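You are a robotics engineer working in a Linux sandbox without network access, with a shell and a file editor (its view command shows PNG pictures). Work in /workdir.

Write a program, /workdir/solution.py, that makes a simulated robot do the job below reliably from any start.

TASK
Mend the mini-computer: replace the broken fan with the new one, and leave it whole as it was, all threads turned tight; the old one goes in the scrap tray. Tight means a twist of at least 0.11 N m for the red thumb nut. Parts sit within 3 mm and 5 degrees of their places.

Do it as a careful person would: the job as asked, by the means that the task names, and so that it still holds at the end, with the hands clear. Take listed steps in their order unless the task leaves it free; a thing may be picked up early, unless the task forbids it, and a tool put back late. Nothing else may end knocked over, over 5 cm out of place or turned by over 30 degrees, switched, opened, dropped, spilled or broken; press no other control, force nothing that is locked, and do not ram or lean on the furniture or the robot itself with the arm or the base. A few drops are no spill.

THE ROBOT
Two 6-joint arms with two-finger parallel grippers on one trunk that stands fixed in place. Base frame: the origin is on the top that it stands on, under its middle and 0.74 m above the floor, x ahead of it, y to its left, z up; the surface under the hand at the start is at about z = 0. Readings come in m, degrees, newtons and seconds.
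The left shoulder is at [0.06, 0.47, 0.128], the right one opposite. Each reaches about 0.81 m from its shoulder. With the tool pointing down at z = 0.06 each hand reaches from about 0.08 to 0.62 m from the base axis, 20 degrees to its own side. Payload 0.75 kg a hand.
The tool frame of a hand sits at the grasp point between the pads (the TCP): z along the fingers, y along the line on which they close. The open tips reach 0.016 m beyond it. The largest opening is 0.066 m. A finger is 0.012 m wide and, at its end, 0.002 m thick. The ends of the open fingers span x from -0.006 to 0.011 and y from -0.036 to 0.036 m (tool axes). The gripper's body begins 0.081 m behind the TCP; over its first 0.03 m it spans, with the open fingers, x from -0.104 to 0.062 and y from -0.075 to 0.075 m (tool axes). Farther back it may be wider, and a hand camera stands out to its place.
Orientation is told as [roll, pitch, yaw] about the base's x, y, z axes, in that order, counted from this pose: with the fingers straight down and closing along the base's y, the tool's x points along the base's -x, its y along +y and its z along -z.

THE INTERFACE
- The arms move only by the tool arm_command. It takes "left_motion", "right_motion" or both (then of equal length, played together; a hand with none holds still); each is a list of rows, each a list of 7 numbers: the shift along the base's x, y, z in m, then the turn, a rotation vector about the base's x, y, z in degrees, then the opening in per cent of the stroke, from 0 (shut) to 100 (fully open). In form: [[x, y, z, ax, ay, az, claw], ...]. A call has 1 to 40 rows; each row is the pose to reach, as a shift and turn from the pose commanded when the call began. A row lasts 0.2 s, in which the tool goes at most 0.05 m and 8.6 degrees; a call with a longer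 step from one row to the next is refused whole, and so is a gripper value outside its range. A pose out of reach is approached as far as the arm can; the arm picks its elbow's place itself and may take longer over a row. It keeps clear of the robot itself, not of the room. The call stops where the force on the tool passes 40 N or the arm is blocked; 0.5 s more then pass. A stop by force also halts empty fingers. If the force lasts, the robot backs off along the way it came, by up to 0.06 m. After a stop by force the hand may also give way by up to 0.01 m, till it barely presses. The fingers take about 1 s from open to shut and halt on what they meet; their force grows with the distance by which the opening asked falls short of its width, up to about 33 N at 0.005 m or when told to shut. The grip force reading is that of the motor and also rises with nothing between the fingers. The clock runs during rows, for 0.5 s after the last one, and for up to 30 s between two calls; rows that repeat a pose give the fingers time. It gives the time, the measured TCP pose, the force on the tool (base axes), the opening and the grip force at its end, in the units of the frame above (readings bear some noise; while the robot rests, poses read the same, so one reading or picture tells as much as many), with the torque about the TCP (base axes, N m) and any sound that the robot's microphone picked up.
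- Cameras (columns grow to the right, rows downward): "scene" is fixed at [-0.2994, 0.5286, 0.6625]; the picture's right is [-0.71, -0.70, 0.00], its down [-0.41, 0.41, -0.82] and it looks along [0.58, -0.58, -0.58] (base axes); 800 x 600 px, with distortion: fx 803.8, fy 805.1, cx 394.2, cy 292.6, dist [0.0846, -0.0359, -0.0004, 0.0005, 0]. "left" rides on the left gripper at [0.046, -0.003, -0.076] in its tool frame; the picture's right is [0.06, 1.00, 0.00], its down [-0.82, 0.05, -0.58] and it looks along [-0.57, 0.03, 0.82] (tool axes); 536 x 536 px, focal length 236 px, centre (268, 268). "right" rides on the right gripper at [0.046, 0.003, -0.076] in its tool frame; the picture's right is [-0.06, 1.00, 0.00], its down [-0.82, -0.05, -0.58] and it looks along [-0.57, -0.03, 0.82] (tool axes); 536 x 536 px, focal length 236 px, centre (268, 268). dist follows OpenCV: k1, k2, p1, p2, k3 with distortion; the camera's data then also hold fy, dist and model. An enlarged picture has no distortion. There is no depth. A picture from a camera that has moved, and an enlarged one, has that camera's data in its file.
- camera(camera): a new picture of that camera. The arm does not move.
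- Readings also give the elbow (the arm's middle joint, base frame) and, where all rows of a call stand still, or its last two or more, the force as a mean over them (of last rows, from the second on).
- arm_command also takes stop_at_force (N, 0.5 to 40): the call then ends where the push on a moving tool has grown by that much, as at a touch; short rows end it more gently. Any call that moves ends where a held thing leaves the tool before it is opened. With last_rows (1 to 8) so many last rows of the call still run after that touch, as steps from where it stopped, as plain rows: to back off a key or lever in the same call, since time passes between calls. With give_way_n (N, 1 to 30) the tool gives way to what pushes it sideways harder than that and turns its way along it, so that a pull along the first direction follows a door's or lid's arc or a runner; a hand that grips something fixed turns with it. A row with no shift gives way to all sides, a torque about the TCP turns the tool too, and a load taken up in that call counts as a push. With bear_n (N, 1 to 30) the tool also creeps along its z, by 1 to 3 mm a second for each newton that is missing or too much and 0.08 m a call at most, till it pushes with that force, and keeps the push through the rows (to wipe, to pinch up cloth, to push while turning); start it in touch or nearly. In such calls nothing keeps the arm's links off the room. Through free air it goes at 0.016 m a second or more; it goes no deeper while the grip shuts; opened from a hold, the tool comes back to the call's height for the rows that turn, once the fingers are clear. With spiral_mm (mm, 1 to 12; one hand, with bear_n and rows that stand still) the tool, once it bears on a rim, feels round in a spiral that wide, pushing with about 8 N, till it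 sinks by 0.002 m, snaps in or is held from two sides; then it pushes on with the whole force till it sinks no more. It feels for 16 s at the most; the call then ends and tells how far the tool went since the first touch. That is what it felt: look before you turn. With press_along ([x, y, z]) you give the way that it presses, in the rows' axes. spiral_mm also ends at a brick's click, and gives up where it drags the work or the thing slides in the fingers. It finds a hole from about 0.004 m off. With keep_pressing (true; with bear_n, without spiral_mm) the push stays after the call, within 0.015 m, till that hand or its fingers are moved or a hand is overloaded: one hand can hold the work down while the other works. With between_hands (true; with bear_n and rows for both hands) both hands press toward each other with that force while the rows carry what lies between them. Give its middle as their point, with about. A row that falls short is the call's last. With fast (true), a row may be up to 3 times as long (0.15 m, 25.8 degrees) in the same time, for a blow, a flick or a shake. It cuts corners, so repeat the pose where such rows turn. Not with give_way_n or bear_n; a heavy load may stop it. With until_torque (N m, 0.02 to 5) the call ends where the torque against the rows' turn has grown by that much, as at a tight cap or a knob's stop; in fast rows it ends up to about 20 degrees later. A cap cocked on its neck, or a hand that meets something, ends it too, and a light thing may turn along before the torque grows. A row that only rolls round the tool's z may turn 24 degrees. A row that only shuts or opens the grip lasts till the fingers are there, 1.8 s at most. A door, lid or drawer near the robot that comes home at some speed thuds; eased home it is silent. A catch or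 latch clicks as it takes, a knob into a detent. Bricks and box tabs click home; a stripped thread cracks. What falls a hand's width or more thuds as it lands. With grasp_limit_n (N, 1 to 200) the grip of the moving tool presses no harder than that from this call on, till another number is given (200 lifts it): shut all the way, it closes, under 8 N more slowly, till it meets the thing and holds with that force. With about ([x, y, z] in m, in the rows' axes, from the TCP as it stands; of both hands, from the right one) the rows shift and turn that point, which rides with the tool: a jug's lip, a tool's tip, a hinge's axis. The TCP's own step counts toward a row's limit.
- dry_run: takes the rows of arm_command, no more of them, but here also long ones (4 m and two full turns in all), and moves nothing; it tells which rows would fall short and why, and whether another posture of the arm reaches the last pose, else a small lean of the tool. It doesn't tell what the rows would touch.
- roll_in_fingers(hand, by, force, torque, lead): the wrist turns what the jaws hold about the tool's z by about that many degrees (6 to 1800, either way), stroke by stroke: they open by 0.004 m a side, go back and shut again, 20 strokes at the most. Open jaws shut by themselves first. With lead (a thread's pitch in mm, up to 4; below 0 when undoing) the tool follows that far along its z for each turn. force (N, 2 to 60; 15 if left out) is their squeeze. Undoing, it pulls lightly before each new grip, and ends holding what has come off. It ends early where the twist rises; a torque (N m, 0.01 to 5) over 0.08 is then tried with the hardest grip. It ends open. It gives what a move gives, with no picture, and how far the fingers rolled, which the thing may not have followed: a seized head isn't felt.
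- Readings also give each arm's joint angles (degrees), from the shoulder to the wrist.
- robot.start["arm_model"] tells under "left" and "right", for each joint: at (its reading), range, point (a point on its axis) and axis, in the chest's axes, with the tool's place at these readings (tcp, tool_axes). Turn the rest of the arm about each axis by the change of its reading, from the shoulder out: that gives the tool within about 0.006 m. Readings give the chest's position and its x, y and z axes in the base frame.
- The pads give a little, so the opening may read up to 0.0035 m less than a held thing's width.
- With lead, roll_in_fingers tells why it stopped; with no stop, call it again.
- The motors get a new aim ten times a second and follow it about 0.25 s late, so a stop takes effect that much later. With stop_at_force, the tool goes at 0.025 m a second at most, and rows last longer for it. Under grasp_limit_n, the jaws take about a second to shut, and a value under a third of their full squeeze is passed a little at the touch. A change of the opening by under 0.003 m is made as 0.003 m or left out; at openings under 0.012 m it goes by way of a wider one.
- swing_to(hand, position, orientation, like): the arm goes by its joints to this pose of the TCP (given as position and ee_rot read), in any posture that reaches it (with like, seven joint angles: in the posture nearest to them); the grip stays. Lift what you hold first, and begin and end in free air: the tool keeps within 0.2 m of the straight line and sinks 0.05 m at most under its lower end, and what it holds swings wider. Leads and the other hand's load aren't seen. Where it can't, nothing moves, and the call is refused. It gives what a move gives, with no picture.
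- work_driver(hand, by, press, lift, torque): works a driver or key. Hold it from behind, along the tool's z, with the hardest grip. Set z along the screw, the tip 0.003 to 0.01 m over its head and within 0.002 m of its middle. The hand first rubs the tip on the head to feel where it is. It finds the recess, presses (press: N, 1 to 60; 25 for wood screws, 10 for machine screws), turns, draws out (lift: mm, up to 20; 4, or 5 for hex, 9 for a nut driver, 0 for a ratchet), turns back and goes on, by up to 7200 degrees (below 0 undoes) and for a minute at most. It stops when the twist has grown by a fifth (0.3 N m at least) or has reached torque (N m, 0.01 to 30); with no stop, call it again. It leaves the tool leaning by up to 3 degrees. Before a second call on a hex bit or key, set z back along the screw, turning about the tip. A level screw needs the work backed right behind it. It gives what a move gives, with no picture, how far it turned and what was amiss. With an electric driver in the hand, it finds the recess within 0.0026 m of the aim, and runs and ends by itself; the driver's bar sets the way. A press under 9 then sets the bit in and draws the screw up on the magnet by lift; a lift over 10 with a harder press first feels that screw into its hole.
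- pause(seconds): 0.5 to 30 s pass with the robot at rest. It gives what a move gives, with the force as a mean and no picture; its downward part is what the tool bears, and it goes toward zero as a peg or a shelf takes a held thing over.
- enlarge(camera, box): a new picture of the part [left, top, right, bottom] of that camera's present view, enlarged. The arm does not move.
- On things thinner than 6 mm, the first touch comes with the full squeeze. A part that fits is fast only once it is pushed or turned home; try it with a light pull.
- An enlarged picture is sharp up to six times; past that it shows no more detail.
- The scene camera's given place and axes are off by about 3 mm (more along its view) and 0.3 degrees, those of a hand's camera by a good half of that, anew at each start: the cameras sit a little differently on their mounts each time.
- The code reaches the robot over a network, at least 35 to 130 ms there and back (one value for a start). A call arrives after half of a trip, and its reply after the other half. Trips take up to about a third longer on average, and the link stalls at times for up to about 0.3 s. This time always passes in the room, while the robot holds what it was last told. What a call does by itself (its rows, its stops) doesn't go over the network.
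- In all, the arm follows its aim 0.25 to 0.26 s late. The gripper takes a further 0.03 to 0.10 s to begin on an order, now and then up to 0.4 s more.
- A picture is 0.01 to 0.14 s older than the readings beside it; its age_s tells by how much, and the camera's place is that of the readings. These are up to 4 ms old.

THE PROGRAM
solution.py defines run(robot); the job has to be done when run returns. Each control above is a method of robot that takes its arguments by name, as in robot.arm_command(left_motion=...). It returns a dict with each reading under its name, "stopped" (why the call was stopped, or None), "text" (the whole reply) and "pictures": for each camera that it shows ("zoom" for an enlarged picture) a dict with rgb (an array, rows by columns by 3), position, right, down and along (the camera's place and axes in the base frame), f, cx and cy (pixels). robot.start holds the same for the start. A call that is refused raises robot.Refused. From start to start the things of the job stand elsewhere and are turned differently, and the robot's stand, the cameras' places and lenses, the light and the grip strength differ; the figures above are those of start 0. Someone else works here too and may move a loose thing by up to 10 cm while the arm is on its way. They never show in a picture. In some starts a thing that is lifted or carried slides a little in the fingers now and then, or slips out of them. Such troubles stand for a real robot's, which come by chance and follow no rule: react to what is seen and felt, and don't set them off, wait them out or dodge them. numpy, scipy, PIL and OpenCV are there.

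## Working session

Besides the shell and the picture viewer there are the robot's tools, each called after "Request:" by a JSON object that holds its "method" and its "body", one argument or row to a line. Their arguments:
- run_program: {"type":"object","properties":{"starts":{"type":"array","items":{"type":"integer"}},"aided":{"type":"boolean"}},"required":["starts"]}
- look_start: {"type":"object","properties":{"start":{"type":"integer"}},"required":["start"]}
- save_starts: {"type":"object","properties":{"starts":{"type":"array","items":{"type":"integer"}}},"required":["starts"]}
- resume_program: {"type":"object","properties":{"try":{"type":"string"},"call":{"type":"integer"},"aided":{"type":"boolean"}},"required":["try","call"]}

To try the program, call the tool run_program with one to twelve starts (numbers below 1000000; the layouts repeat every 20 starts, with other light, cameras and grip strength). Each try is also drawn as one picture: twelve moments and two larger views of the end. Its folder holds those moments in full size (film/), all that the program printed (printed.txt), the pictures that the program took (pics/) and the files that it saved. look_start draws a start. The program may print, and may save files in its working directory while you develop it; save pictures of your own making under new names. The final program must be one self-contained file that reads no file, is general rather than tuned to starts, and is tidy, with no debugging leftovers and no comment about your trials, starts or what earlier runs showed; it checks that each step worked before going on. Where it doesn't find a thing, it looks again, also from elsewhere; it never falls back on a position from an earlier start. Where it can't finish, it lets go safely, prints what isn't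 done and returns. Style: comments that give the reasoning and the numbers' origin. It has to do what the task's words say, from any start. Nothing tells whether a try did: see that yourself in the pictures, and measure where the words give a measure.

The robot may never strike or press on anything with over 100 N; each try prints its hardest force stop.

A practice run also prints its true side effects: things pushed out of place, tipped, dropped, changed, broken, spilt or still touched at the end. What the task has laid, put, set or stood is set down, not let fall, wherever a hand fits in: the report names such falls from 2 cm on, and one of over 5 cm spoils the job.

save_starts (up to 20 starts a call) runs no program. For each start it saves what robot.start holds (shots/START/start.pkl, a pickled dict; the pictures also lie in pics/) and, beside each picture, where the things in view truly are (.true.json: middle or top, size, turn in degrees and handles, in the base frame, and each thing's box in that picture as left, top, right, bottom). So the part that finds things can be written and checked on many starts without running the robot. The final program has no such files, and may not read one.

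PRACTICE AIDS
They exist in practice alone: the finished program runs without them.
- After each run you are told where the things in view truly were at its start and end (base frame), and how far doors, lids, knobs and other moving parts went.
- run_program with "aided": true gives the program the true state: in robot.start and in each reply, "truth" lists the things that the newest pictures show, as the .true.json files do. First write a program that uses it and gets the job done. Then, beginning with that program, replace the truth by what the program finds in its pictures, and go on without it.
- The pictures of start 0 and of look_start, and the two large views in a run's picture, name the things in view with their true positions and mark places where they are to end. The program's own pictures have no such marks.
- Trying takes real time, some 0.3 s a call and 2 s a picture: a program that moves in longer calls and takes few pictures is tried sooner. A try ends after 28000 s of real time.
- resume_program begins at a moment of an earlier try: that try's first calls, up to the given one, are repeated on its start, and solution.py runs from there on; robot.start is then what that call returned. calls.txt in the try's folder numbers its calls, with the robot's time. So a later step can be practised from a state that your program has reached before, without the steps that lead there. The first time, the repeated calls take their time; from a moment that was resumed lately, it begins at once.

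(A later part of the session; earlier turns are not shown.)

```bash
cd /workdir; cp -r src w/src_031 2>/dev/null; ls; ls src w; wc -l src/*; cat src/40_arm.py
```

```text
dev
pics
runs
shots
solution.py
src
start0
w
src:
10_geo.py
20_vision.py
25_shapes.py
30_kin.py
40_arm.py
45_eye.py
50_bench.py
55_look.py
60_handling.py
70_job.py

w:
a.png
a.py
a.txt
an14.py
an15.py
an15b.py
an16.py
armmask.py
ask.py
ask0.py
ask1.py
ask2.py
ask3.py
asks.py
b.png
b.py
b.txt
bare.py
bare2.py
blue.py
c.py
cal1.pkl
cal1.py
cal2.py
cal3.py
cal4.py
cal5.py
case.py
crops.py
d.py
dim.py
drv.py
e.py
f0.png
f1.png
f10.png
f11.png
f12.png
f13.png
f14.png
f15.png
f16.png
f17.png
f18.png
f19.png
f20.png
f21.png
f4.png
f5.png
f6.png
f7.png
f8.png
f9.png
fancal.py
fing.pkl
fing.py
fing2.py
fing3.py
fingP.pkl
fingP2.pkl
fl.py
fr.py
fr2.py
fr3.py
fr4.py
hist.py
hunts.py
ik.py
ik2.py
ik3.py
low.py
lowerf.py
m0.png
m1.png
map.py
maps.py
mis.py
mnt.py
mnt2.py
mnt3.py
nut.py
nutang.py
nutb.py
nutent.py
nuth.py
nutm.txt
o.png
o1.png
off1.py
reach.py
relaxs.py
rolls.py
s0.py
sc.py
sc2.py
sc3.py
slide.py
slips.py
src_022
src_022b
src_025
src_027
src_028
src_029
src_030
src_031
st.py
studs.pkl
studs.py
studs2.py
studs3.pkl
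studs3.py
studs4.py
t.py
t1.py
t2.py
tight.py
track.py
trav.py
truth.pkl
v1.py
v2.py
v3.py
v4.py
v5.py
vt.py
x14.py
x15.py
x16.py
    97 src/10_geo.py
   368 src/20_vision.py
   191 src/25_shapes.py
    49 src/30_kin.py
   141 src/40_arm.py
   204 src/45_eye.py
   262 src/50_bench.py
   240 src/55_look.py
   288 src/60_handling.py
   279 src/70_job.py
  2119 total


# ---------------------------------------------------------------- moving an arm

class Mishap(Exception):
    """A step didn't work, but may be tried again."""


class Link:
    """The robot with its latest readings and the sounds so far."""

    def __init__(self, robot):
        self.robot, self.reading, self.heard = robot, dict(robot.start), ""

    def call(self, control, **arguments):
        reply = getattr(self.robot, control)(**arguments)
        self.reading.update(reply)
        self.heard += str(reply.get("heard") or "")
        return reply


# How far each joint trails its aim through friction, in degrees; refined while the arm moves.
FRICTION = np.array([0.15, 0.8, 0.4, 0.17, 0.17, 0.15])
# Any move also ends about 0.5 mm and 0.15 degrees off by chance; this is as much for each joint.
SCATTER = np.array([0.1, 0.14, 0.2, 0.16, 0.2, 0.15])


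class Mover:
    """Brings an arm's read pose to where it is wanted.

    A joint comes to rest short of its aim by its sag under gravity plus its friction against the
    way it came. Both are estimated after each free move, and the next aim leads by as much."""

    def __init__(self, link, side):
        self.link, self.side = link, side
        self.chain = Chain(link.reading["arm_model"][side], np.array(link.reading["chest position"]))
        self.lag = np.c_[np.zeros(6), FRICTION]
        self.lag_spread = np.array([np.diag([1.0, (0.3 * f) ** 2]) for f in FRICTION])
        self.command = pose(self.value("position")) @ FINGERS_DOWN
        self.command_known = False
        self.opening = STROKE

    def value(self, name):
        return self.link.reading[f"{self.side}_{name}"]

    @property
    def read(self):
        T = pose(self.value("position"))
        T[:3, :3] = Rotation.from_euler("xyz", self.value("ee_rot"), degrees=True).as_matrix()
        return T @ FINGERS_DOWN

    @property
    def joints(self):
        """The angles as they follow from the read pose, which is told more finely than they are."""
        told, exact = np.array(self.value("joint angles"), float)[self.chain.used], self.chain.inverse(self.read)
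        return told if exact is None or abs(exact - told).max() > 3 else exact

    def send(self, poses, **options):
        """Command these poses, one to a row, in as few calls as may be. Gives the last reply."""
        while True:
            # A rotation vector from the call's first pose is only unique below half a turn.
            rows = []
            for T in poses[:40]:
                step = gap(self.command, T)
                if norm(step[3:]) > 165:
                    break
                rows.append([*step.tolist(), float(100 * self.opening / STROKE)])
            reply = self.link.call("arm_command", **{f"{self.side}_motion": rows}, **options)
            fell_short = "out of reach" in reply["text"]
            if reply["stopped"] or fell_short:
                self.command = self.chain.forward(self.joints + self.lag[:, 0])
                self.command_known = False
                self.lag_spread[:, 0, 0] += 0.3
                if not reply["stopped"]:
                    self.get_in_step()
                    raise Mishap(f"the {self.side} arm fell short of a pose")
                return reply
            self.command, poses = poses[len(rows) - 1], poses[len(rows):]
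            if not poses:
                return reply

    def drive(self, q, step=0.03, free=True, sink=0.0, **options):
        """Move the joints evenly to q, with the tool going about step (m) in a row. Unless it is
        free, it may touch something. sink lowers the aim."""
        start = self.joints
        way = np.sign(q - start) * (abs(q - start) > 0.3 * SCATTER)
        lead = self.lag[:, 0] + way * self.lag[:, 1]
        length = norm(gap(self.chain.forward(start), self.chain.forward(q))[:3])
        poses = [self.command]
        for share in np.linspace(0, 1, 2 + int(max(length / step, abs(q - start).max() / 7)))[1:]:
            last = poses[-1]
            leg = gap(last, raised(self.chain.forward(start + share * (q - start) + lead), -sink))
            rows = 1 + int(max(norm(leg[:3]) / 0.048, norm(leg[3:]) / 8.4))
            poses += [moved(last, leg * (k + 1) / rows) for k in range(rows)]
        reply = self.send(poses[1:], **options)
        if free and not reply["stopped"]:
            self.learn(start, way, q + lead)
        return reply

    def learn(self, start, way, aim):
        """One Kalman step on each joint's sag and friction."""
        now = self.joints
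        travel = abs(now - start)
        for j in range(6):
            came = way[j] or np.sign(now[j] - start[j]) * (travel[j] > 0.15)
            # The load on the joints changes with the whole posture.
            drift = min(1.0, 0.03 + 0.025 * travel[1:5].max() + 0.002 * travel[5]) * FRICTION[j]
            self.lag_spread[j] += np.diag([drift + 0.01, 0.2 * drift]) ** 2
            if came:
                h, P = np.array([1.0, came]), self.lag_spread[j]
                gain = P @ h / (h @ P @ h + SCATTER[j] ** 2)
                self.lag[j] += gain * (aim[j] - now[j] - h @ self.lag[j])
                self.lag_spread[j] = P - np.outer(gain, h @ P)
        self.lag = np.c_[np.clip(self.lag[:, 0], -5, 5), np.clip(self.lag[:, 1], 0.6 * FRICTION, 1.6 * FRICTION)]

    def get_in_step(self):
        """After a stop the commanded pose is only roughly known; a swing on the spot sets it."""
        if not self.command_known:
            T = self.chain.forward(self.joints + self.lag[:, 0])
            angles = Rotation.from_matrix((T @ FINGERS_DOWN)[:3, :3]).as_euler("xyz", degrees=True)
            try:
                reply = self.link.call("swing_to", hand=self.side, position=T[:3, 3].tolist(),
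                                       orientation=angles.tolist(), like=list(self.value("joint angles")))
            except self.link.robot.Refused:
                return
            self.command, self.command_known = T, not reply["stopped"]
            self.lag_spread[:, 0, 0] += 0.3

    def relax(self, sink=0.0):
        """Aim each joint at where it is, so that none is on the point of slipping."""
        return self.drive(self.joints, free=False, sink=sink)

    def roll(self, angle, pace=23.0, **options):
        """Turn the last joint alone, anticlockwise as seen from above."""
        rows = 1 + int(abs(angle) / pace)
        return self.send([self.command @ spun(-angle * (k + 1) / rows) for k in range(rows)], **options)

    def set_fingers(self, opening, **options):
        self.opening = min(opening, STROKE)
        self.send([self.command], **options)
        return self.value("grip_width")
```

```bash
cd /workdir; cat src/50_bench.py src/30_kin.py
```

```text
# ---------------------------------------------------------------- the things

class Missing(Mishap):
    """A thing isn't where it was thought to be."""

    def __init__(self, thing, what="isn't where it was"):
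        super().__init__(f"the {thing.name} {what}")
        thing.lost = True


class Thing:
    """A thing that lies on the bench, or on another thing with which it then moves. It is askew
    when it lies at a slant or on something where it doesn't belong."""

    def __init__(self, name, shape):
        self.name, self.shape = name, shape
        # Till it is found, it counts as lying off the bench.
        self.lay(pose((2, 0, 0)))
        self.lost, self.was_seen, self.searches = True, False, 0

    @property
    def pose(self):
        return self.on.pose @ self.local if self.on else self.local

    def lay(self, local, on=None, askew=False):
        self.local, self.on, self.askew = local, on, askew
        self.lost, self.was_seen = False, True

    def seen_at(self, T):
        if self.on:
            self.on.seen_at(T @ inv(self.local))
        else:
            self.lay(T)

    def relief(self, points, margin):
        """Its height at these points, or 0 beside it. It is taken as wider by margin."""
        T, blocks = self.pose, self.shape.blocks
        if self.askew:
            cloud = apply(T, self.shape.cloud)
            low, high = cloud.min(0), cloud.max(0)
            T, blocks = pose((low + high) / 2 * [1, 1, 0]), np.array([[0, 0, *(high - low)[:2] / 2, high[2]]])
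        off = abs(apply(inv(T), points)[..., None, :2] - blocks[:, :2])
        return ((off < blocks[:, 2:4] + margin).all(-1) * (T[2, 3] + blocks[:, 4])).max(-1)


class Part(Thing):
    """A thing that is taken. Sizes are given in mm.

    shapes tell how it looks: the first when it lies level, the others when it has fallen.
    holds give the width between the pads, the finger tips' height and how far off its middle it can
    be taken; the last is for when it lies upside down. entry is how far over its seat it first
    meets the case, and thread how far it is screwed down from that seat."""

    def __init__(self, name, shapes, holds, seat, entry, thread=0.0):
        self.shapes, self.holds = shapes, np.array(holds) * MM
        super().__init__(name, shapes[0])
        self.seat, self.entry, self.thread = pose(np.array(seat) * MM), entry * MM, thread
        # Whether it was found to be snapped in or screwed tight.
        self.fast = False
        # The tool poses in which it couldn't be taken since it fell.
        self.failures = []

    def lay(self, local, on=None, askew=False):
        super().lay(local, on, askew)
        self.flipped = tilt_of(local) > 120
        # A nut that stands upright looks the same wherever that is.
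        self.shape = self.shapes[1 if askew and (self.shape.period or tilt_of(local) > 15) else 0]
        self.width, self.tips, self.play = self.holds[-1 if self.flipped else 0]

    @property
    def opening(self):
        """The fingers' opening on their way to it; there is less room round a fallen part."""
        return min(self.width + (12 if self.askew else 18) * MM, STROKE)

    def grasp(self, yaw, lean=0, aside=0):
        """The tool's pose in the part's frame, leaning about the line on which the fingers close.
        The pads' middle is 2.5 mm from the TCP, but a nut that is turned has to sit on the roll axis.
        Leaning fingers stay higher, to clear the ground, and reach past a nut's widest place."""
        ahead = 2.5 * MM if self.shape.period or lean else 0.3 * MM
        sin = np.sin(np.radians(lean))
        past, rise = (0, 2.5 * MM) if self.shape.period else (3.5 * MM, 4 * MM)
        face = raised(UPSIDE_DOWN, self.shape.top) if self.flipped else np.eye(4)
        return (face @ flat(0, 0, self.tips + rise * abs(sin), yaw)
                @ pose((aside - past * sin, 0, 0), (0, lean, 0)) @ FINGERS_DOWN @ pose((-ahead, 0, -TIPS)))

    def grasps(self, square):
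        """The grasps with their costs, the plainest first. The hand's camera looks along the
        fingers at 27 degrees, so it would lose sight of the part at a greater negative lean."""
        # With its corner toward the hand's camera, the lid leaves two sides of the case in view.
        yaws = np.arange(0, 360, 90 if self.shape.period else 45) + 45 * (self.shape is LID_SHAPE)
        leans = [0] if square else [0, 15, -15, 30, -30, 42, 55, 70, 85]
        asides = {0} if square else {0, self.play, -self.play}
        return sorted(((abs(lean) / 45 + abs(aside) / 0.02, self.grasp(yaw, lean, aside))
                       for yaw in yaws for lean in leans for aside in asides), key=lambda pair: pair[0])


# ---------------------------------------------------------------- the bench, and getting about on it

# The bench top in front of the robot, as a grid of cells.
CELL = 5 * MM
CELLS = np.mgrid[-20:150, -125:126, 0:1][..., 0].transpose(1, 2, 0) * CELL
# An awkwardness that rules a pose out.
IMPOSSIBLE = 15
# With the TCP this high, the hand clears all that stands within its reach.
CRUISE = 0.19


def at_cells(grid, points):
    i = np.round((points[..., :2] - CELLS[0, 0, :2]) / CELL).astype(int)
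    return grid[np.clip(i[..., 0], 0, grid.shape[0] - 1), np.clip(i[..., 1], 0, grid.shape[1] - 1)]


def depth_in(area):
    """How far each cell lies inside an area of cells; it is negative outside."""
    inside, outside = (cv2.distanceTransform(np.uint8(cells), cv2.DIST_L2, 5) for cells in (area, ~area))
    return (inside - outside) * CELL


def cells_from(arm, offset=0):
    return norm(CELLS + offset - arm.shoulder[:3, 3], axis=-1)


class Bench:
    """Where the things are, where there is room, and how a hand gets from place to place."""

    def __init__(self, robot):
        self.link = Link(robot)
        self.arms = [Arm(self.link, side) for side in ("left", "right")]
        self.case, self.tray = Thing("case", CASE_SHAPE), Thing("scrap tray", TRAY_SHAPE)
        # The lid is taken by the round boss in its middle, and the duct by the ring on its square foot.
        self.lid = Part("lid", [LID_SHAPE] * 2, [(56, 6.5, 0)], (0, 0, 42), 11)
        self.duct = Part("air duct", [DUCT_SHAPE, FALLEN_DUCT_SHAPE], [(47.4, 8, 0), (55, 7, 12)], (0, 0, 32), 4)
        # The finger tips stay 7 mm up a fan, since its seat in the case has a rim.
        fan = [(50, 7, 12), (50, 5, 12)], (0, 0, 24), 3.5
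        self.old_fan = Part("broken fan", OLD_FAN_SHAPES, *fan)
        self.new_fan = Part("new fan", NEW_FAN_SHAPES, *fan)
        # A nut's seat is where it rests loose on its thread's start.
        self.nuts = [Part("thumb nut", [NUT_SHAPE, *FALLEN_NUT_SHAPES], [(17.5, 2.5, 0)],
                          (*stud, 50), 3, THREAD) for stud in STUDS]
        for part in (self.lid, self.duct, self.old_fan):
            part.lay(part.seat, self.case)
        for nut in self.nuts:
            nut.lay(raised(nut.seat, -THREAD), self.case)
        self.things = [self.case, self.tray, self.lid, self.duct, self.old_fan, self.new_fan, *self.nuts]
        # The cells that were bare at the last survey, and those that were ever seen bare.
        self.bare, self.ever_bare = np.zeros((2, *CELLS.shape[:2]), bool)
        # How deep each cell lies within what is neither bare nor part of the job.
        self.strange = np.ones(CELLS.shape[:2])

    def ground(self, points, margin, but=None):
        """The height of the known things at these points, without one and what lies on it."""
        loads = [arm.load for arm in self.arms]
        return np.max([thing.relief(points, margin) for thing in self.things
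                       if thing not in loads and not (but and but in (thing, thing.on))], axis=0)

    def clutter(self, points):
        """The height that other things may have at these points. Only their footprint is known, so
        they are taken to rise steeply from 25 mm outside it to the height of a standing leaflet."""
        return np.clip(2.5 * (at_cells(self.strange, points) + 0.025), 0, 0.27)

    def spare_room(self, thing, yaw):
        """For each cell, the room that would be left round a thing put there at this yaw."""
        own_place = (thing.relief(CELLS, 0.025) > 0) & (self.ground(CELLS, 0.025, thing) == 0)
        # The trunk stands at the origin, and a hand needs room beside it.
        free = (self.bare | own_place) & (self.ground(CELLS, 0, thing) == 0) & (norm(CELLS, axis=-1) > 0.085)
        under = np.mgrid[-1:1:5j, -1:1:5j, 0:1].reshape(3, -1).T * thing.shape.body.max(0)
        return at_cells(depth_in(free), CELLS[:, :, None] + apply(spun(yaw), under)).min(-1) - 0.012

    def spot(self, part, giver, taker):
        """A free place near a part, where giver can set it down and taker work on it, or None."""
        yaw, small = yaw_of(self.case.pose), part is not self.lid
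        spare = self.spare_room(part, yaw)
        # The fingers stand out beyond a small part, by up to 28 mm.
        cost = (norm(CELLS - part.pose[:3, 3] * [1, 1, 0], axis=-1)
                - 3 * np.minimum(spare, 0.025 + 0.016 * small) - small * 20 * np.minimum(spare, 0.016))
        cost[spare <= 0] = np.inf
        # A hand that leans gets farther, but what is seated in the case has to be taken squarely.
        for arm, farthest in ((giver, REACH + 0.07 * (not part.on)), (taker, REACH - 0.01)):
            reach = cells_from(arm)
            cost += 2 * np.maximum(reach - 0.48, 0) + 20 * np.maximum(reach - REACH + 0.028, 0)
            cost[(reach < 0.24) | (reach > farthest)] = np.inf
        if giver is taker is self.arms[0]:
            # What both arms reach stays free for handing things over.
            cost += 2 * np.maximum(REACH + part.shape.radius + 0.03 - cells_from(self.arms[1]), 0)
        return flat(*CELLS.reshape(-1, 3)[cost.argmin()], yaw) if cost.min() < np.inf else None

    def awkwardness(self, arm, T, part, limit=IMPOSSIBLE):
        """How much a tool pose, with the fingers open round a part, crowds the things about it and
        the arm's own limits. Up to about 1 it is comfortable; from limit on it isn't worked out."""
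        fingers, hand = apply(T, finger_points(part.opening)), apply(T, HAND_POINTS)
        cost = ((tilt_of(T @ FINGERS_DOWN) / 45) ** 2 + (max(arm.stretch(T) - 0.572, 0) / 0.015) ** 2
                + max(0, *((self.clutter(at) - at[:, 2]).max() for at in (fingers, hand))) / 0.04
                + max(0.06 - norm(hand[:, :2], axis=1).min(), 0) / 0.01)
        if cost < limit:
            cost += max((self.ground(hand, 0.02, part) - hand[:, 2]).max() + 0.01, 0) / 0.003
        for margin, weight in ((0, 3), (2 * MM, 1.5), (5 * MM, 0.5)):
            if cost < limit:
                depth = (self.ground(fingers, margin, part) - fingers[:, 2]).max()
                cost += weight * np.clip(depth / (4 * MM), 0, 1.5)
        q = arm.solve(T) if cost < limit else None
        if q is None or abs(q[5]) > ROLL - 5:
            return np.inf
        # A joint near the end of its use leaves no room to draw back, or swings far for a small move.
        strain = max(q[2] - 150, 0) / 4 + max(abs(q[3]) - 100, 0) / 15 + max(35 - q[4], 0) / 5
        return cost + 0.3 * (q[5] / ROLL) ** 2 + strain ** 2

    def in_sight(self, arm, T, part):
        """Whether a hand's camera sees a part's middle past the other things on its way to T."""
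        line = np.linspace(apply(part.pose, part.shape.body.mean(0)), (drawn_back(T, 0.03) @ arm.mount)[:3, 3], 25)
        return (self.ground(line[2:], 2 * MM, part) < line[2:, 2]).all()

    def safe_height(self, arm, T):
        """How high the TCP has to go to T, so that the hand and its load pass 14 mm over all."""
        points = [finger_points(arm.value("grip_width")), HAND_POINTS]
        points = np.vstack(points + ([apply(arm.grip, arm.load.shape.cloud)] if arm.load else []))
        height = 0.0
        for tool in arm.path(T):
            at = apply(tool, points)
            under = np.maximum(self.ground(at, 0.03), self.clutter(at))
            height = min(max(height, tool[2, 3] + (under - at[:, 2]).max() + 0.014), CRUISE)
        # The TCP dips on the way if a leaning hand swings through the upright.
        return height + max(0, *(height - tool[2, 3] for tool in arm.path(T, height)))

    def travel(self, arm, T):
        """Take the tool to T over the things on the way, but no higher than they call for."""
        here = arm.tool
        if apart(here, T) > 0.015 or norm(gap(here, T)[3:]) > 10:
            low = self.safe_height(arm, T)
            if here[2, 3] < low:
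                arm.go(raised(here, low - here[2, 3]))
            arm.get_in_step()
            if max(here[2, 3], T[2, 3]) > CRUISE + 0.02:
                # The long way from or to home is kept high from end to end.
                end = arm.within(here if T is arm.home else T, 0.48)
                arm.go(raised(end, CRUISE - end[2, 3]))
            arm.recall_error(T)
            if T[2, 3] < low:
                arm.go(raised(T, low - T[2, 3]))
        arm.go(T)

    def go_home(self, arm):
        if norm(gap(arm.tool, arm.home)[:3]) > 0.03:
            self.travel(arm, arm.home)

    def clear_for(self, arm):
        """Only one arm works at a time; the other waits at home."""
        for other in self.arms:
            if other is not arm:
                self.go_home(other)

    def arm_for(self, *places):
        """The first arm that reaches all these places with its fingers straight down, or None."""
        for margin in (0.025, 0):
            for arm in self.arms:
                if all(arm.reaches(T, margin) for T in places):
                    return arm
        return None

    def nearest_arm(self, T):
        return min(self.arms, key=lambda arm: apart(arm.shoulder, T))


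# ---------------------------------------------------------------- the arms' kinematics

class Chain:
    """An arm's six joints (the model's third is fixed); angles in degrees."""

    def __init__(self, model, chest):
        self.used = [i for i, (low, high) in enumerate(model["range"]) if high > low]
        self.at, self.range = (np.array(model[k], float)[self.used] for k in ("at", "range"))
        # The elbow is straight at 11 degrees, and at 170 it folds the hand against the shoulder.
        # With the wrist straight, two joints line up and would spin for the smallest move.
        self.range[2], self.range[4, 0] = (20, 162), 15
        self.axis = np.array(model["axis"], float)[self.used]
        self.axis /= norm(self.axis, axis=1, keepdims=True)
        self.point = np.array(model["point"])[self.used] + chest
        self.tool = from_axes(model["tool_axes"], np.array(model["tcp"]) + chest)

    def frames(self, q):
        """The tool's pose, and each joint's axis and a point on it."""
        T, axes, points = np.eye(4), [], []
        turns = Rotation.from_rotvec(self.axis * (q - self.at)[:, None], degrees=True).as_matrix()
        for R, axis, point in zip(turns, self.axis, self.point):
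            axes.append(T[:3, :3] @ axis)
            points.append(apply(T, point))
            step = np.eye(4)
            step[:3, :3], step[:3, 3] = R, point - R @ point
            T = T @ step
        return T @ self.tool, np.array(axes), np.array(points)

    def forward(self, q):
        return self.frames(q)[0]

    def inverse(self, T):
        """The angles that give pose T with the elbow up, or None. The roll may lie outside its range.
        The first three joints place the wrist, and the other three turn the tool about it."""
        (shoulder, elbow, wrist), change = self.point[[1, 2, 4]], T @ inv(self.tool)
        upper, fore, reach = elbow - shoulder, wrist - elbow, apply(change, wrist) - shoulder
        cos = (reach @ reach - upper @ upper - fore @ fore) / (2 * norm(upper) * norm(fore))
        q = self.at.copy()
        q[0] += angle_about(self.axis[0], wrist - shoulder, reach)
        q[2] += np.degrees(np.arccos(np.clip(cos, -1, 1))) - angle_about(self.axis[2], upper, fore)
        _, axes, points = self.frames(q)
        q[1] += angle_about(axes[1], points[4] - shoulder, reach)
        for joint, pointer in ((3, self.axis[5]), (4, self.axis[5]), (5, self.axis[4])):
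            tool, axes, _ = self.frames(q)
            now = (tool @ inv(self.tool))[:3, :3] @ pointer
            q[joint] = wrap(q[joint] + angle_about(axes[joint], now, change[:3, :3] @ pointer))
        return q if (np.clip(q, *self.range.T) == q)[:5].all() else None
```

```bash
cd /workdir; cat src/45_eye.py src/55_look.py
```

```text
# The part of a hand camera's picture that holds the finger tips and what lies between them.
CLOSE_UP = [118, 30, 418, 330]
# The wrist is 0.2 m behind the TCP, and the arm is straight when it is 0.605 m from the shoulder.
WRIST, STRETCH = 0.2, 0.598
# So this is how far out an arm can work on the case with its fingers straight down.
REACH = 0.57
# The roll joint ends at 175 degrees.
ROLL = 165


class ArmError:
    """What was measured at one place: the tool's true height and tilt (about and across the arm's
    line) less the read ones, with the doubt in both."""

    def __init__(self, place, value, height_doubt, tilt_doubt):
        self.place, self.value = place, value
        self.height_doubt, self.tilt_doubt = height_doubt, tilt_doubt

    def way_to(self, T):
        """How far the TCP and the wrist have to go from this place to T."""
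        change = T - self.place
        return norm([apart(self.place, T), 0.5 * change[2, 3], WRIST * norm(change[:3, 2])])


class Arm(Mover):
    """An arm that corrects its read pose by what its own camera sees.

    The tool truly lies some millimetres and degrees from where it is read, by an error that
    changes little within one work place. Its sideways part cancels, because each thing is seen by
    the hand that takes it. Its height and tilt are measured on things that rest level."""

    def __init__(self, link, side):
        super().__init__(link, side)
        self.shoulder = pose(self.chain.point[0] * [1, 1, 0])
        self.home = flat(0.30, 0.9 * self.shoulder[1, 3], 0.25, 0) @ FINGERS_DOWN
        # grip is the load's pose in the tool frame.
        self.load, self.grip, self.grip_seen = None, np.eye(4), False
        self.error = ArmError(self.read, np.zeros(3), 4 * MM, 2.5)
        self.errors = [self.error]
        # The camera sits a little differently on its mount each time; the fingers show how.
        picture = link.reading["pictures"][side]
        told_mount = inv(self.read) @ View.told_pose(picture)
        fingers = refine(View(picture, told_mount), finger_edges(self.value("grip_width")),
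                         np.eye(4), 6 * MM, [2 * MM] * 3 + [0.2] * 3)
        self.mount = inv(fingers.pose) @ told_mount

    def error_axes(self, T):
        """Turns an error's value into a step for moved."""
        out = (T[:3, 3] - self.shoulder[:3, 3]) * [1, 1, 0] / apart(T, self.shoulder)
        return np.array([[*UP, 0, 0, 0], [0, 0, 0, *out], [0, 0, 0, *np.cross(UP, out)]]).T

    def corrected(self, T, sign=1):
        return moved(T, sign * self.error_axes(T) @ self.error.value)

    @property
    def tool(self):
        return self.corrected(self.read)

    def recall_error(self, T):
        self.error = min(self.errors, key=lambda error: error.way_to(T))

    def reaches(self, T, margin=0.0):
        return 0.2 < apart(T, self.shoulder) < REACH - margin

    def within(self, T, reach):
        """T, drawn in toward the shoulder if it lies beyond this reach."""
        inward = (self.shoulder - T)[:3, 3] * [1, 1, 0]
        return pose(inward * max(1 - reach / norm(inward), 0)) @ T

    def stretch(self, T):
        return norm(drawn_back(self.corrected(T, -1), WRIST)[:3, 3] - self.chain.point[1])

    def solve(self, T):
        """The joint angles for tool pose T, or None."""
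        if self.stretch(T) > STRETCH:
            return None
        return self.chain.inverse(self.corrected(T, -1))

    def solve_leaning(self, T):
        """As solve, with the fingers leaning by as much as the arm's reach or its wrist calls for."""
        for lean in sorted((*range(6), *range(6, 46, 3), *range(-45, 0, 5)), key=abs):
            q = self.solve(moved(T, -lean * self.error_axes(T)[:, 2]))
            if q is not None:
                # Near its end the roll joint falls short, rather than go round the other way.
                side = self.joints[5] if abs(self.joints[5]) > ROLL - 30 else q[5]
                return q if abs(q[5]) < ROLL + 6 else np.r_[q[:5], np.sign(side) * (ROLL + 6)]
        raise Mishap(f"a pose is out of the {self.side} arm's reach")

    def path(self, T, height=-np.inf):
        """Tool poses about 30 mm and 20 degrees apart on the way to T, with both ends at least at height."""
        here = self.tool
        start = self.joints if here[2, 3] >= height else self.solve_leaning(raised(here, height - here[2, 3]))
        end = self.solve_leaning(raised(T, max(height - T[2, 3], 0)))
        return [self.corrected(self.chain.forward(q))
                for q in np.linspace(start, end, 2 + int(apart(here, T) / 0.03 + abs(end - start).max() / 20))]

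    def go(self, T, **options):
        return self.drive(self.solve_leaning(T), **options)

    def send(self, poses, **options):
        start = self.tool
        reply = super().send(poses, **options)
        if self.load and self.value("grip_width") < 0.6 * self.load.width:
            # The arm stops a quarter of a second late, so the part lies back along its way.
            part, self.load = self.load, None
            back = (start - self.tool)[:3, 3]
            back *= min(1, 0.045 / (norm(back) + MM))
            part.lay(levelled(pose(back) @ self.tool @ self.grip, 0))
            raise Missing(part, "slipped out of the fingers")
        if reply["stopped"] and "until_torque" not in options:
            raise Mishap(f"the {self.side} arm was stopped ({reply['stopped']})")
        return reply

    def settle(self, T, tolerance, lever=0.03, height=MM):
        """Go to T, anew till nothing within lever of the TCP is off sideways by over tolerance.
        Each try comes from behind, so that the joints' friction acts the same way each time.
        It ends early if the tool presses on something."""
        idle = self.value("ft_force")[2]
        for _ in range(6):
            if self.value("ft_force")[2] > max(idle, 0) + 12:
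                break
            miss = gap(np.eye(4), inv(T) @ self.tool)
            sideways = np.hypot(norm(miss[:2]), np.radians(miss[5]) * lever)
            if sideways < tolerance and abs(miss[2]) < height and norm(miss[3:]) < 1.2:
                break
            if miss[2] > -4 * MM:
                self.go(drawn_back(T, 6 * MM), step=0.01)
            self.go(T, step=0.01)

    def lower(self, T, above, below, up=UP):
        """Lower the tool in steps from above over T until it touches something, to below under T
        at the most. Gives how far over T it stands.

        The arm gives 1 mm for 2 to 6 N, so a touch shows as a shortfall or as a growing force. In
        free air the force reading wanders by up to 4 N."""
        idle = None
        for height in np.arange(above, -below - 2.9 * MM, -3 * MM):
            self.go(pose(height * up) @ T, free=False)
            over, push = (self.tool - T)[:3, 3] @ up, self.value("ft_force") @ up
            idle = push if idle is None else idle
            if over - height > 3.5 * MM or push - idle > (4 if over - height > 1.5 * MM else 10):
                break
        return over

    def view(self, box=None):
        """A picture from where the hand is, with the fingers marked as hiding the room."""
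        reply = (self.link.call("enlarge", camera=self.side, box=box) if box
                 else self.link.call("camera", camera=self.side))
        picture, = reply["pictures"].values()
        # The picture's own place is off by an error of its own, so the tool's pose is used instead.
        tool = self.tool
        view = View(picture, tool @ self.mount)
        # The pads sink into a load, which then hides them.
        for body in finger_bodies(max(self.load.width + MM if self.load else 0, self.value("grip_width"))):
            view.hide(apply(tool, body))
        if self.load:
            self.inspect_load(view, tool)
        return view

    def hide_in(self, view):
        """Mark the arm, whose links are 50 mm thick, as hiding the room from the scene camera."""
        joints, cube = self.chain.frames(self.joints)[2], np.mgrid[-1:2:2, -1:2:2, -1:2:2].reshape(3, -1).T
        for a, b in zip(joints[1:], joints[2:]):
            view.hide(np.vstack([a + 0.025 * cube, b + 0.025 * cube]))
        view.hide(apply(self.tool, HAND_POINTS * [0.7, 0.7, 1]))

    def inspect_load(self, view, tool):
        """Measure how the load sits in the fingers, and mark it as hiding the room."""
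        shape, fits = self.load.shape, []
        for slack in (1, 4, 10):
            doubt = [min(slack, 5) * MM] * 3 + [0.7 * slack] * 3
            fits.append(locate(view, shape, tool @ self.grip, np.array(doubt)))
            if fits[-1].match > shape.sure:
                break
        # A wider search has to do clearly better, since it has more to go wrong on.
        fit = fits[np.argmax([fit.match * 0.87 ** i for i, fit in enumerate(fits)])]
        self.grip_seen = fit.match > 0.65 * shape.sure
        if self.grip_seen:
            self.grip = inv(tool) @ fit.pose
        view.hide(apply(tool @ self.grip, shape.body))

    def doubt(self, T, shift, turn):
        """The doubt in a thing at T as this hand sees it. The error changes by about 1 mm and
        0.3 degrees for each 50 mm that the hand has gone since it was measured."""
        way = self.error.way_to(self.read)
        tilt = np.hypot(self.error.tilt_doubt, 6 * way)
        height = norm([self.error.height_doubt, 0.02 * way, np.radians(tilt) * apart(T, self.read)])
        return np.array([shift, shift, height, tilt, tilt, turn])

    def level_by(self, view, fit, height, tilt=True):
        """Correct the arm's error and the view so that the fitted thing lies at its height and,
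        with tilt, level. Gives the thing's pose."""
        tool, spread = view.pose @ inv(self.mount), np.sqrt(np.diag(fit.spread))
        step = np.r_[0, 0, 0, np.degrees(np.cross(fit.pose[:3, 2], UP)) * tilt]
        step[2] = height - (moved(tool, step) @ inv(tool) @ fit.pose)[2, 3]
        view.pose = moved(tool, step) @ self.mount
        tilt_doubt = max(*spread[3:5], 0.3) if tilt else self.doubt(tool, 0, 0)[3]
        height_doubt = max(spread[2], 0.5 * MM, np.radians(tilt_doubt) * apart(tool, fit.pose))
        value = self.error.value + step @ self.error_axes(tool)
        self.error = ArmError(tool, value, height_doubt, tilt_doubt)
        self.errors = [e for e in self.errors if e.way_to(tool) > 0.04] + [self.error]
        return levelled(moved(tool, step) @ inv(tool) @ fit.pose, height)


# ---------------------------------------------------------------- finding the things

def bare_cells(view):
    """The cells that show as bare bench: the largest patch of the picture without any edge, and
    other large ones of its colour. What is seen at under 23 degrees is left out."""
    light = np.log(cv2.GaussianBlur(view.smooth, (0, 0), 1.2))
    steep = np.hypot(*(cv2.Sobel(light.mean(-1), -1, *d) / 8 for d in ((1, 0), (0, 1))))
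    even = cv2.erode(np.uint8((steep < 0.016) & (view.hidden == 0)), np.ones((3, 3)))
    k, seen = view.index(view.project(CELLS))
    seen &= norm(CELLS - view.pose[:3, 3], axis=-1) < 2.6 * view.pose[2, 3]
    patch = cv2.connectedComponents(even, connectivity=4)[1].ravel()[k] * seen
    size = np.r_[0, np.bincount(patch.ravel())[1:]]
    colour = light.reshape(-1, 3)[k]
    off = colour - np.median(colour[patch == size.argmax()], axis=0)
    as_light = abs(np.bincount(patch.ravel(), off.mean(-1).ravel())) < 0.2 * size
    return (as_light & (size > 200))[patch] & (np.ptp(off, axis=-1) < 0.12)


def box_round(view, point, radius):
    """The square of a picture that shows all within radius of a point."""
    half = min(radius / view.pixel_size(point), view.size[0] / 2)
    middle = np.clip(view.project(point), half, view.size - half)
    return [int(v) for v in (*(middle - half), *(middle + half))]


class Sight(Bench):
    """Finds the things, and keeps their poses up to date."""

    def landmark(self, thing):
        """The thing whose fit tells best where this one is."""
        if self.case in (thing, thing.on):
            return self.lid if self.lid.on else self.case
        return thing

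    def without_twin(self, view, thing):
        """The view with what could be taken for a thing hidden: the other nut, or the lid for the case."""
        for nut in self.nuts:
            if thing in self.nuts and nut is not thing and not nut.lost:
                view.hide(apply(nut.pose, nut.shape.body * [1.3, 1.3, 1]))
        if thing is self.case and not self.lid.lost and self.lid.pose[2, 3] == 0:
            view.hide(apply(self.lid.pose, self.lid.shape.body * [1.1, 1.1, 1]))
        return view

    def chart(self, *views):
        """Add these views to the map, and give the cells that they show bare. Gaps under 35 mm
        wide are the shadows and rims of known things."""
        bare = np.any([bare_cells(view) for view in views], axis=0)
        self.ever_bare |= bare
        unknown = np.uint8(~self.ever_bare & (self.ground(CELLS, 0.03) == 0))
        self.strange = depth_in(cv2.morphologyEx(unknown, cv2.MORPH_OPEN, np.ones((7, 7))) > 0)
        return bare

    def without_clutter(self, view, thing):
        """The view with all hidden that is far from bare bench, for the leaflet has pictures of the parts."""
        view = copy.copy(view)
        view.blurred = {}
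        view.hidden = view.hidden | (at_cells(self.strange, view.bench_points()) > thing.shape.radius + 0.015)
        return self.without_twin(view, thing)

    def survey(self):
        """With both hands out of the way, map the bare bench and find what is lost."""
        for arm in self.arms:
            self.go_home(arm)
        scene = View(self.link.call("camera", camera="scene")["pictures"]["scene"])
        for arm in self.arms:
            arm.hide_in(scene)
        bare = self.chart(scene, *(arm.view() for arm in self.arms))
        self.bare = cv2.morphologyEx(np.uint8(bare), cv2.MORPH_CLOSE, np.ones((3, 3))) > 0
        for thing in self.things:
            if thing.lost:
                thing.searches += 1
                if not (isinstance(thing, Part) and thing.was_seen and self.hunt(thing)):
                    self.find(thing, scene)
                self.chart(scene)

    def find(self, thing, scene):
        """Search all the work area for a thing that lies level: in the scene picture, then from
        the hands at several places. The scene picture, which may mislead, is left out every other time."""
        mark = self.landmark(thing)
        shape = {self.new_fan: FAR_NEW_FAN_SHAPE, self.old_fan: FAR_OLD_FAN_SHAPE, self.duct: DUCT_SHAPE,
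                 **dict.fromkeys(self.nuts, FALLEN_NUT_SHAPES[0])}.get(mark, mark.shape)
        if mark is self.lid and all(nut.on for nut in self.nuts):
            shape = SHUT_SHAPE
        height = mark.pose[2, 3] if mark.on else 0
        # Once the case is known, its two diagonals mustn't be mixed up.
        turn = 12 if self.case in (mark, mark.on) and not all(nut.on for nut in self.nuts) else 90
        places = [None] * (thing.searches % 2) + [(0.25, 0.2), (0.38, 0.25), (0.2, 0.05), (0.36, 0.05),
                                                  (0.2, -0.1), (0.36, -0.12), (0.25, 0.38)]
        for place in places:
            guess = flat(*(place or (0.28, 0.06)), height, yaw_of(mark.pose))
            view, doubt = scene, [0.12, 0.12, 3 * MM, 0.4, 0.4, turn]
            if place:
                arm = self.nearest_arm(guess)
                self.clear_for(arm)
                arm.set_fingers(STROKE)
                self.travel(arm, flat(*place, CRUISE, 0) @ FINGERS_DOWN)
                view, doubt = arm.view(), arm.doubt(guess, 0.06, turn)
                self.chart(view)
            fit = locate(self.without_clutter(view, thing), shape, guess, doubt)
            if fit.match > 0.9 * shape.sure and fit.shown > 0.6:
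                mark.seen_at(levelled(fit.pose, height))
                return
        raise Missing(thing, "is nowhere to be seen")

    def hunt(self, part):
        """Search for a part in any pose round where it fell or was last seen: from above, then
        from all sides. Gives whether it was found."""
        arm, (x, y) = self.nearest_arm(part.pose), part.pose[:2, 3]
        arm = self.arms[0] if self.arms[0].reaches(part.pose) else arm
        point, radius = np.array([x, y, 0.03]), 0.1 if part.searches % 3 else 0.16
        self.clear_for(arm)
        arm.set_fingers(STROKE)
        # The camera looks under the gripper's body, so from the side that body is toward the part.
        above, aside = ([flat(x, y, 0.16, yaw + 50 * part.searches) @ FINGERS_DOWN @ pose((off, 0, 0))
                         for yaw in (0, 180, 90, 270)] for off in (0, 0.12))
        poses = [[arm.within(T, REACH - 0.035) for T in group] for group in (above, aside)]
        above, aside = ([T for T in group if self.awkwardness(arm, T, part) < 4] for group in poses)
        # From above, a nut looks the same on either end.
        above = above if part.shape.period or not aside else []
        # The views are kept in the case's frame, since the arm's sideways error differs between them.
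        views, guesses, scores = [], [(part.shapes[1], part.seat)], [0]
        for T in above[:1] + aside + above[1:2]:
            self.travel(arm, T)
            view = arm.view()
            self.level(arm, view)
            self.chart(view)
            view = self.without_clutter(arm.view(box_round(view, point, radius + part.shape.radius / 2)), part)
            view.pose = inv(self.case.pose) @ view.pose
            views.append(view)
            for shape in part.shapes[1:]:
                fit = locate_askew(view, shape, apply(inv(self.case.pose), point), radius)
                if fit.match > shape.least and -0.015 < apply(fit.pose, shape.body)[:, 2].min() < 0.065:
                    guesses.append((shape, fit.pose))
            scores, found = max((support(views, *guess) for guess in guesses), key=lambda pair: pair[0].sum())
            if len(views) > 1 and scores[1] > 1.1:
                break
        if np.mean(scores[:2]) < 0.9:
            return False
        self.note(part, max((self.case.pose @ found @ spun(yaw) for yaw in range(0, 360, part.shape.period or 360)),
                            key=lambda T: np.sum((T * part.pose)[:3, :3])))
        return True

    def nearest_seat(self, part, T):
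        """The place on its thread that is nearest to a part at T, in the case's frame."""
        return raised(part.seat, np.clip(T[2, 3] - part.seat[2, 3], -part.thread, 0))

    def misfit(self, part, T):
        """How far a part at T is from its seat, in shares of the 3 mm and 5 degrees allowed."""
        miss = gap(self.case.pose @ self.nearest_seat(part, T), T)
        yaw = wrap(miss[5], part.shape.period) if part.shape.period else 0
        return max(norm(miss[:2]) / (3 * MM), abs(miss[2]) / (3 * MM), tilt_of(T) / 5, abs(yaw) / 5)

    def note(self, part, T):
        """Take a part to lie at T: in its seat, scrapped, flat on the bench, or askew."""
        in_tray = inv(self.tray.pose) @ T
        if self.misfit(part, T) < 1:
            part.lay(self.nearest_seat(part, T), self.case)
        elif part is self.old_fan and (abs(apply(in_tray, part.shape.body)) < TRAY_SPACE).all():
            part.lay(in_tray, self.tray)
        elif tilt_of(T) < 7 and abs(T[2, 3]) < 8 * MM and not self.ground(T[:3, 3], 0, part):
            part.lay(levelled(T, 0))
        else:
            part.lay(T, askew=True)

    def level(self, arm, view):
        """Correct the arm's error by the case or the tray, if one of them is well in view."""
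        for large in (self.landmark(self.case), self.tray):
            fit = locate(view, large.shape, large.pose, arm.doubt(large.pose, 8 * MM, 3))
            if fit.match > large.shape.least and fit.shown > 0.55:
                before = self.case.pose
                large.seen_at(arm.level_by(view, fit, large.pose[2, 3]))
                # What lies askew was measured from the case, and is seen off by as much.
                for thing in self.things:
                    if thing.askew:
                        thing.local = self.case.pose @ inv(before) @ thing.local
                break

    def give_up_on(self, arm, thing):
        """A thing doesn't show in its place. Either it has left the case, or the case has moved."""
        if thing.on is self.case and thing is not self.landmark(self.case):
            before = self.case.pose
            self.look(arm, self.case, 4 * MM)
            if apart(before, self.case.pose) < 8 * MM:
                thing.lay(thing.pose, askew=True)
                thing.fast = False
        raise Missing(thing.on or thing)

    def look(self, arm, thing, shift=2 * MM, mark=None):
        """Correct a thing's pose, and the arm's error, by a picture from where the hand is."""
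        mark = mark or self.landmark(thing)
        shape = mark.shape
        # A small thing's own fit is too poor in tilt, so a large one nearby has to give it.
        small = shape.radius < 0.05
        if mark.askew or small and mark not in self.nuts and arm.doubt(mark.pose, 0, 0)[3] > 1:
            self.level(arm, arm.view())
        view = self.without_twin(arm.view(CLOSE_UP if mark in self.nuts else None), mark)
        if mark.askew:
            # A nut has only a few ways to rest, so its slant is known better than a picture tells it.
            slant = 1000 * shift if shape.period else 1.5
            fit = locate(view, shape, mark.pose, np.array([shift] * 3 + [slant, slant, 1000 * shift]))
            if fit.match < shape.sure:
                # Its pose came from several pictures, so another one has to fit this one clearly better.
                other = max((locate_askew(view, fallen, mark.pose[:3, 3], 0.03) for fallen in mark.shapes[1:]),
                            key=Fit.worth)
                fit = other if other.worth() > 1.25 * fit.worth() and other.match > shape.sure else fit
        else:
            steady = np.where(small, [1, 1, 1, 0.1, 0.1, 1], 1)
            fit = locate(view, shape, mark.pose, arm.doubt(mark.pose, shift, 2 + 300 * shift) * steady)
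            if fit.match < shape.sure:
                # Someone may have moved it by up to 0.1 m.
                far = locate(view, shape, mark.pose, [0.04, 0.04, 4 * MM, 2.5, 2.5, 12] * steady)
                if far.shown > 0.3 and far.match > (shape.sure if far.shown > 0.55 else 0.93):
                    fit = far
        # Little shows of the case past the lid or from over a stud, and a fallen thing is partly in shade.
        poor = 0.75 if mark.askew or arm.load in (self.lid, *self.nuts) else 1
        if fit.match < shape.least * poor or fit.shown < 0.06:
            self.give_up_on(arm, mark)
        if mark.askew:
            mark.lay(fit.pose, askew=True)
        else:
            mark.seen_at(arm.level_by(view, fit, mark.pose[2, 3], tilt=not small))
        return view

    def overlook(self, arm, T):
        """Take a hand, turned as in T, to where its camera sees the whole case, and look."""
        T = pose(self.case.pose[:3, 3] + 0.15 * UP - T[:3, 3]) @ T @ pose((-0.01, 0, 0))
        self.travel(arm, arm.within(T, REACH - 0.025))
        view = self.look(arm, self.case, 8 * MM)
        self.chart(view)
        return view

    def check_seat(self, part, view):
        """Make sure by this view that a part lies in its seat."""
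        fit = locate(view, part.shape, part.pose, np.array([2 * MM, 2 * MM, 2 * MM, 2, 2, 3]))
        if fit.match < part.shape.least or self.misfit(part, fit.pose) > 1:
            part.lay(fit.pose, askew=True)
            part.fast = False
            raise Missing(part, "doesn't lie in its place")
```

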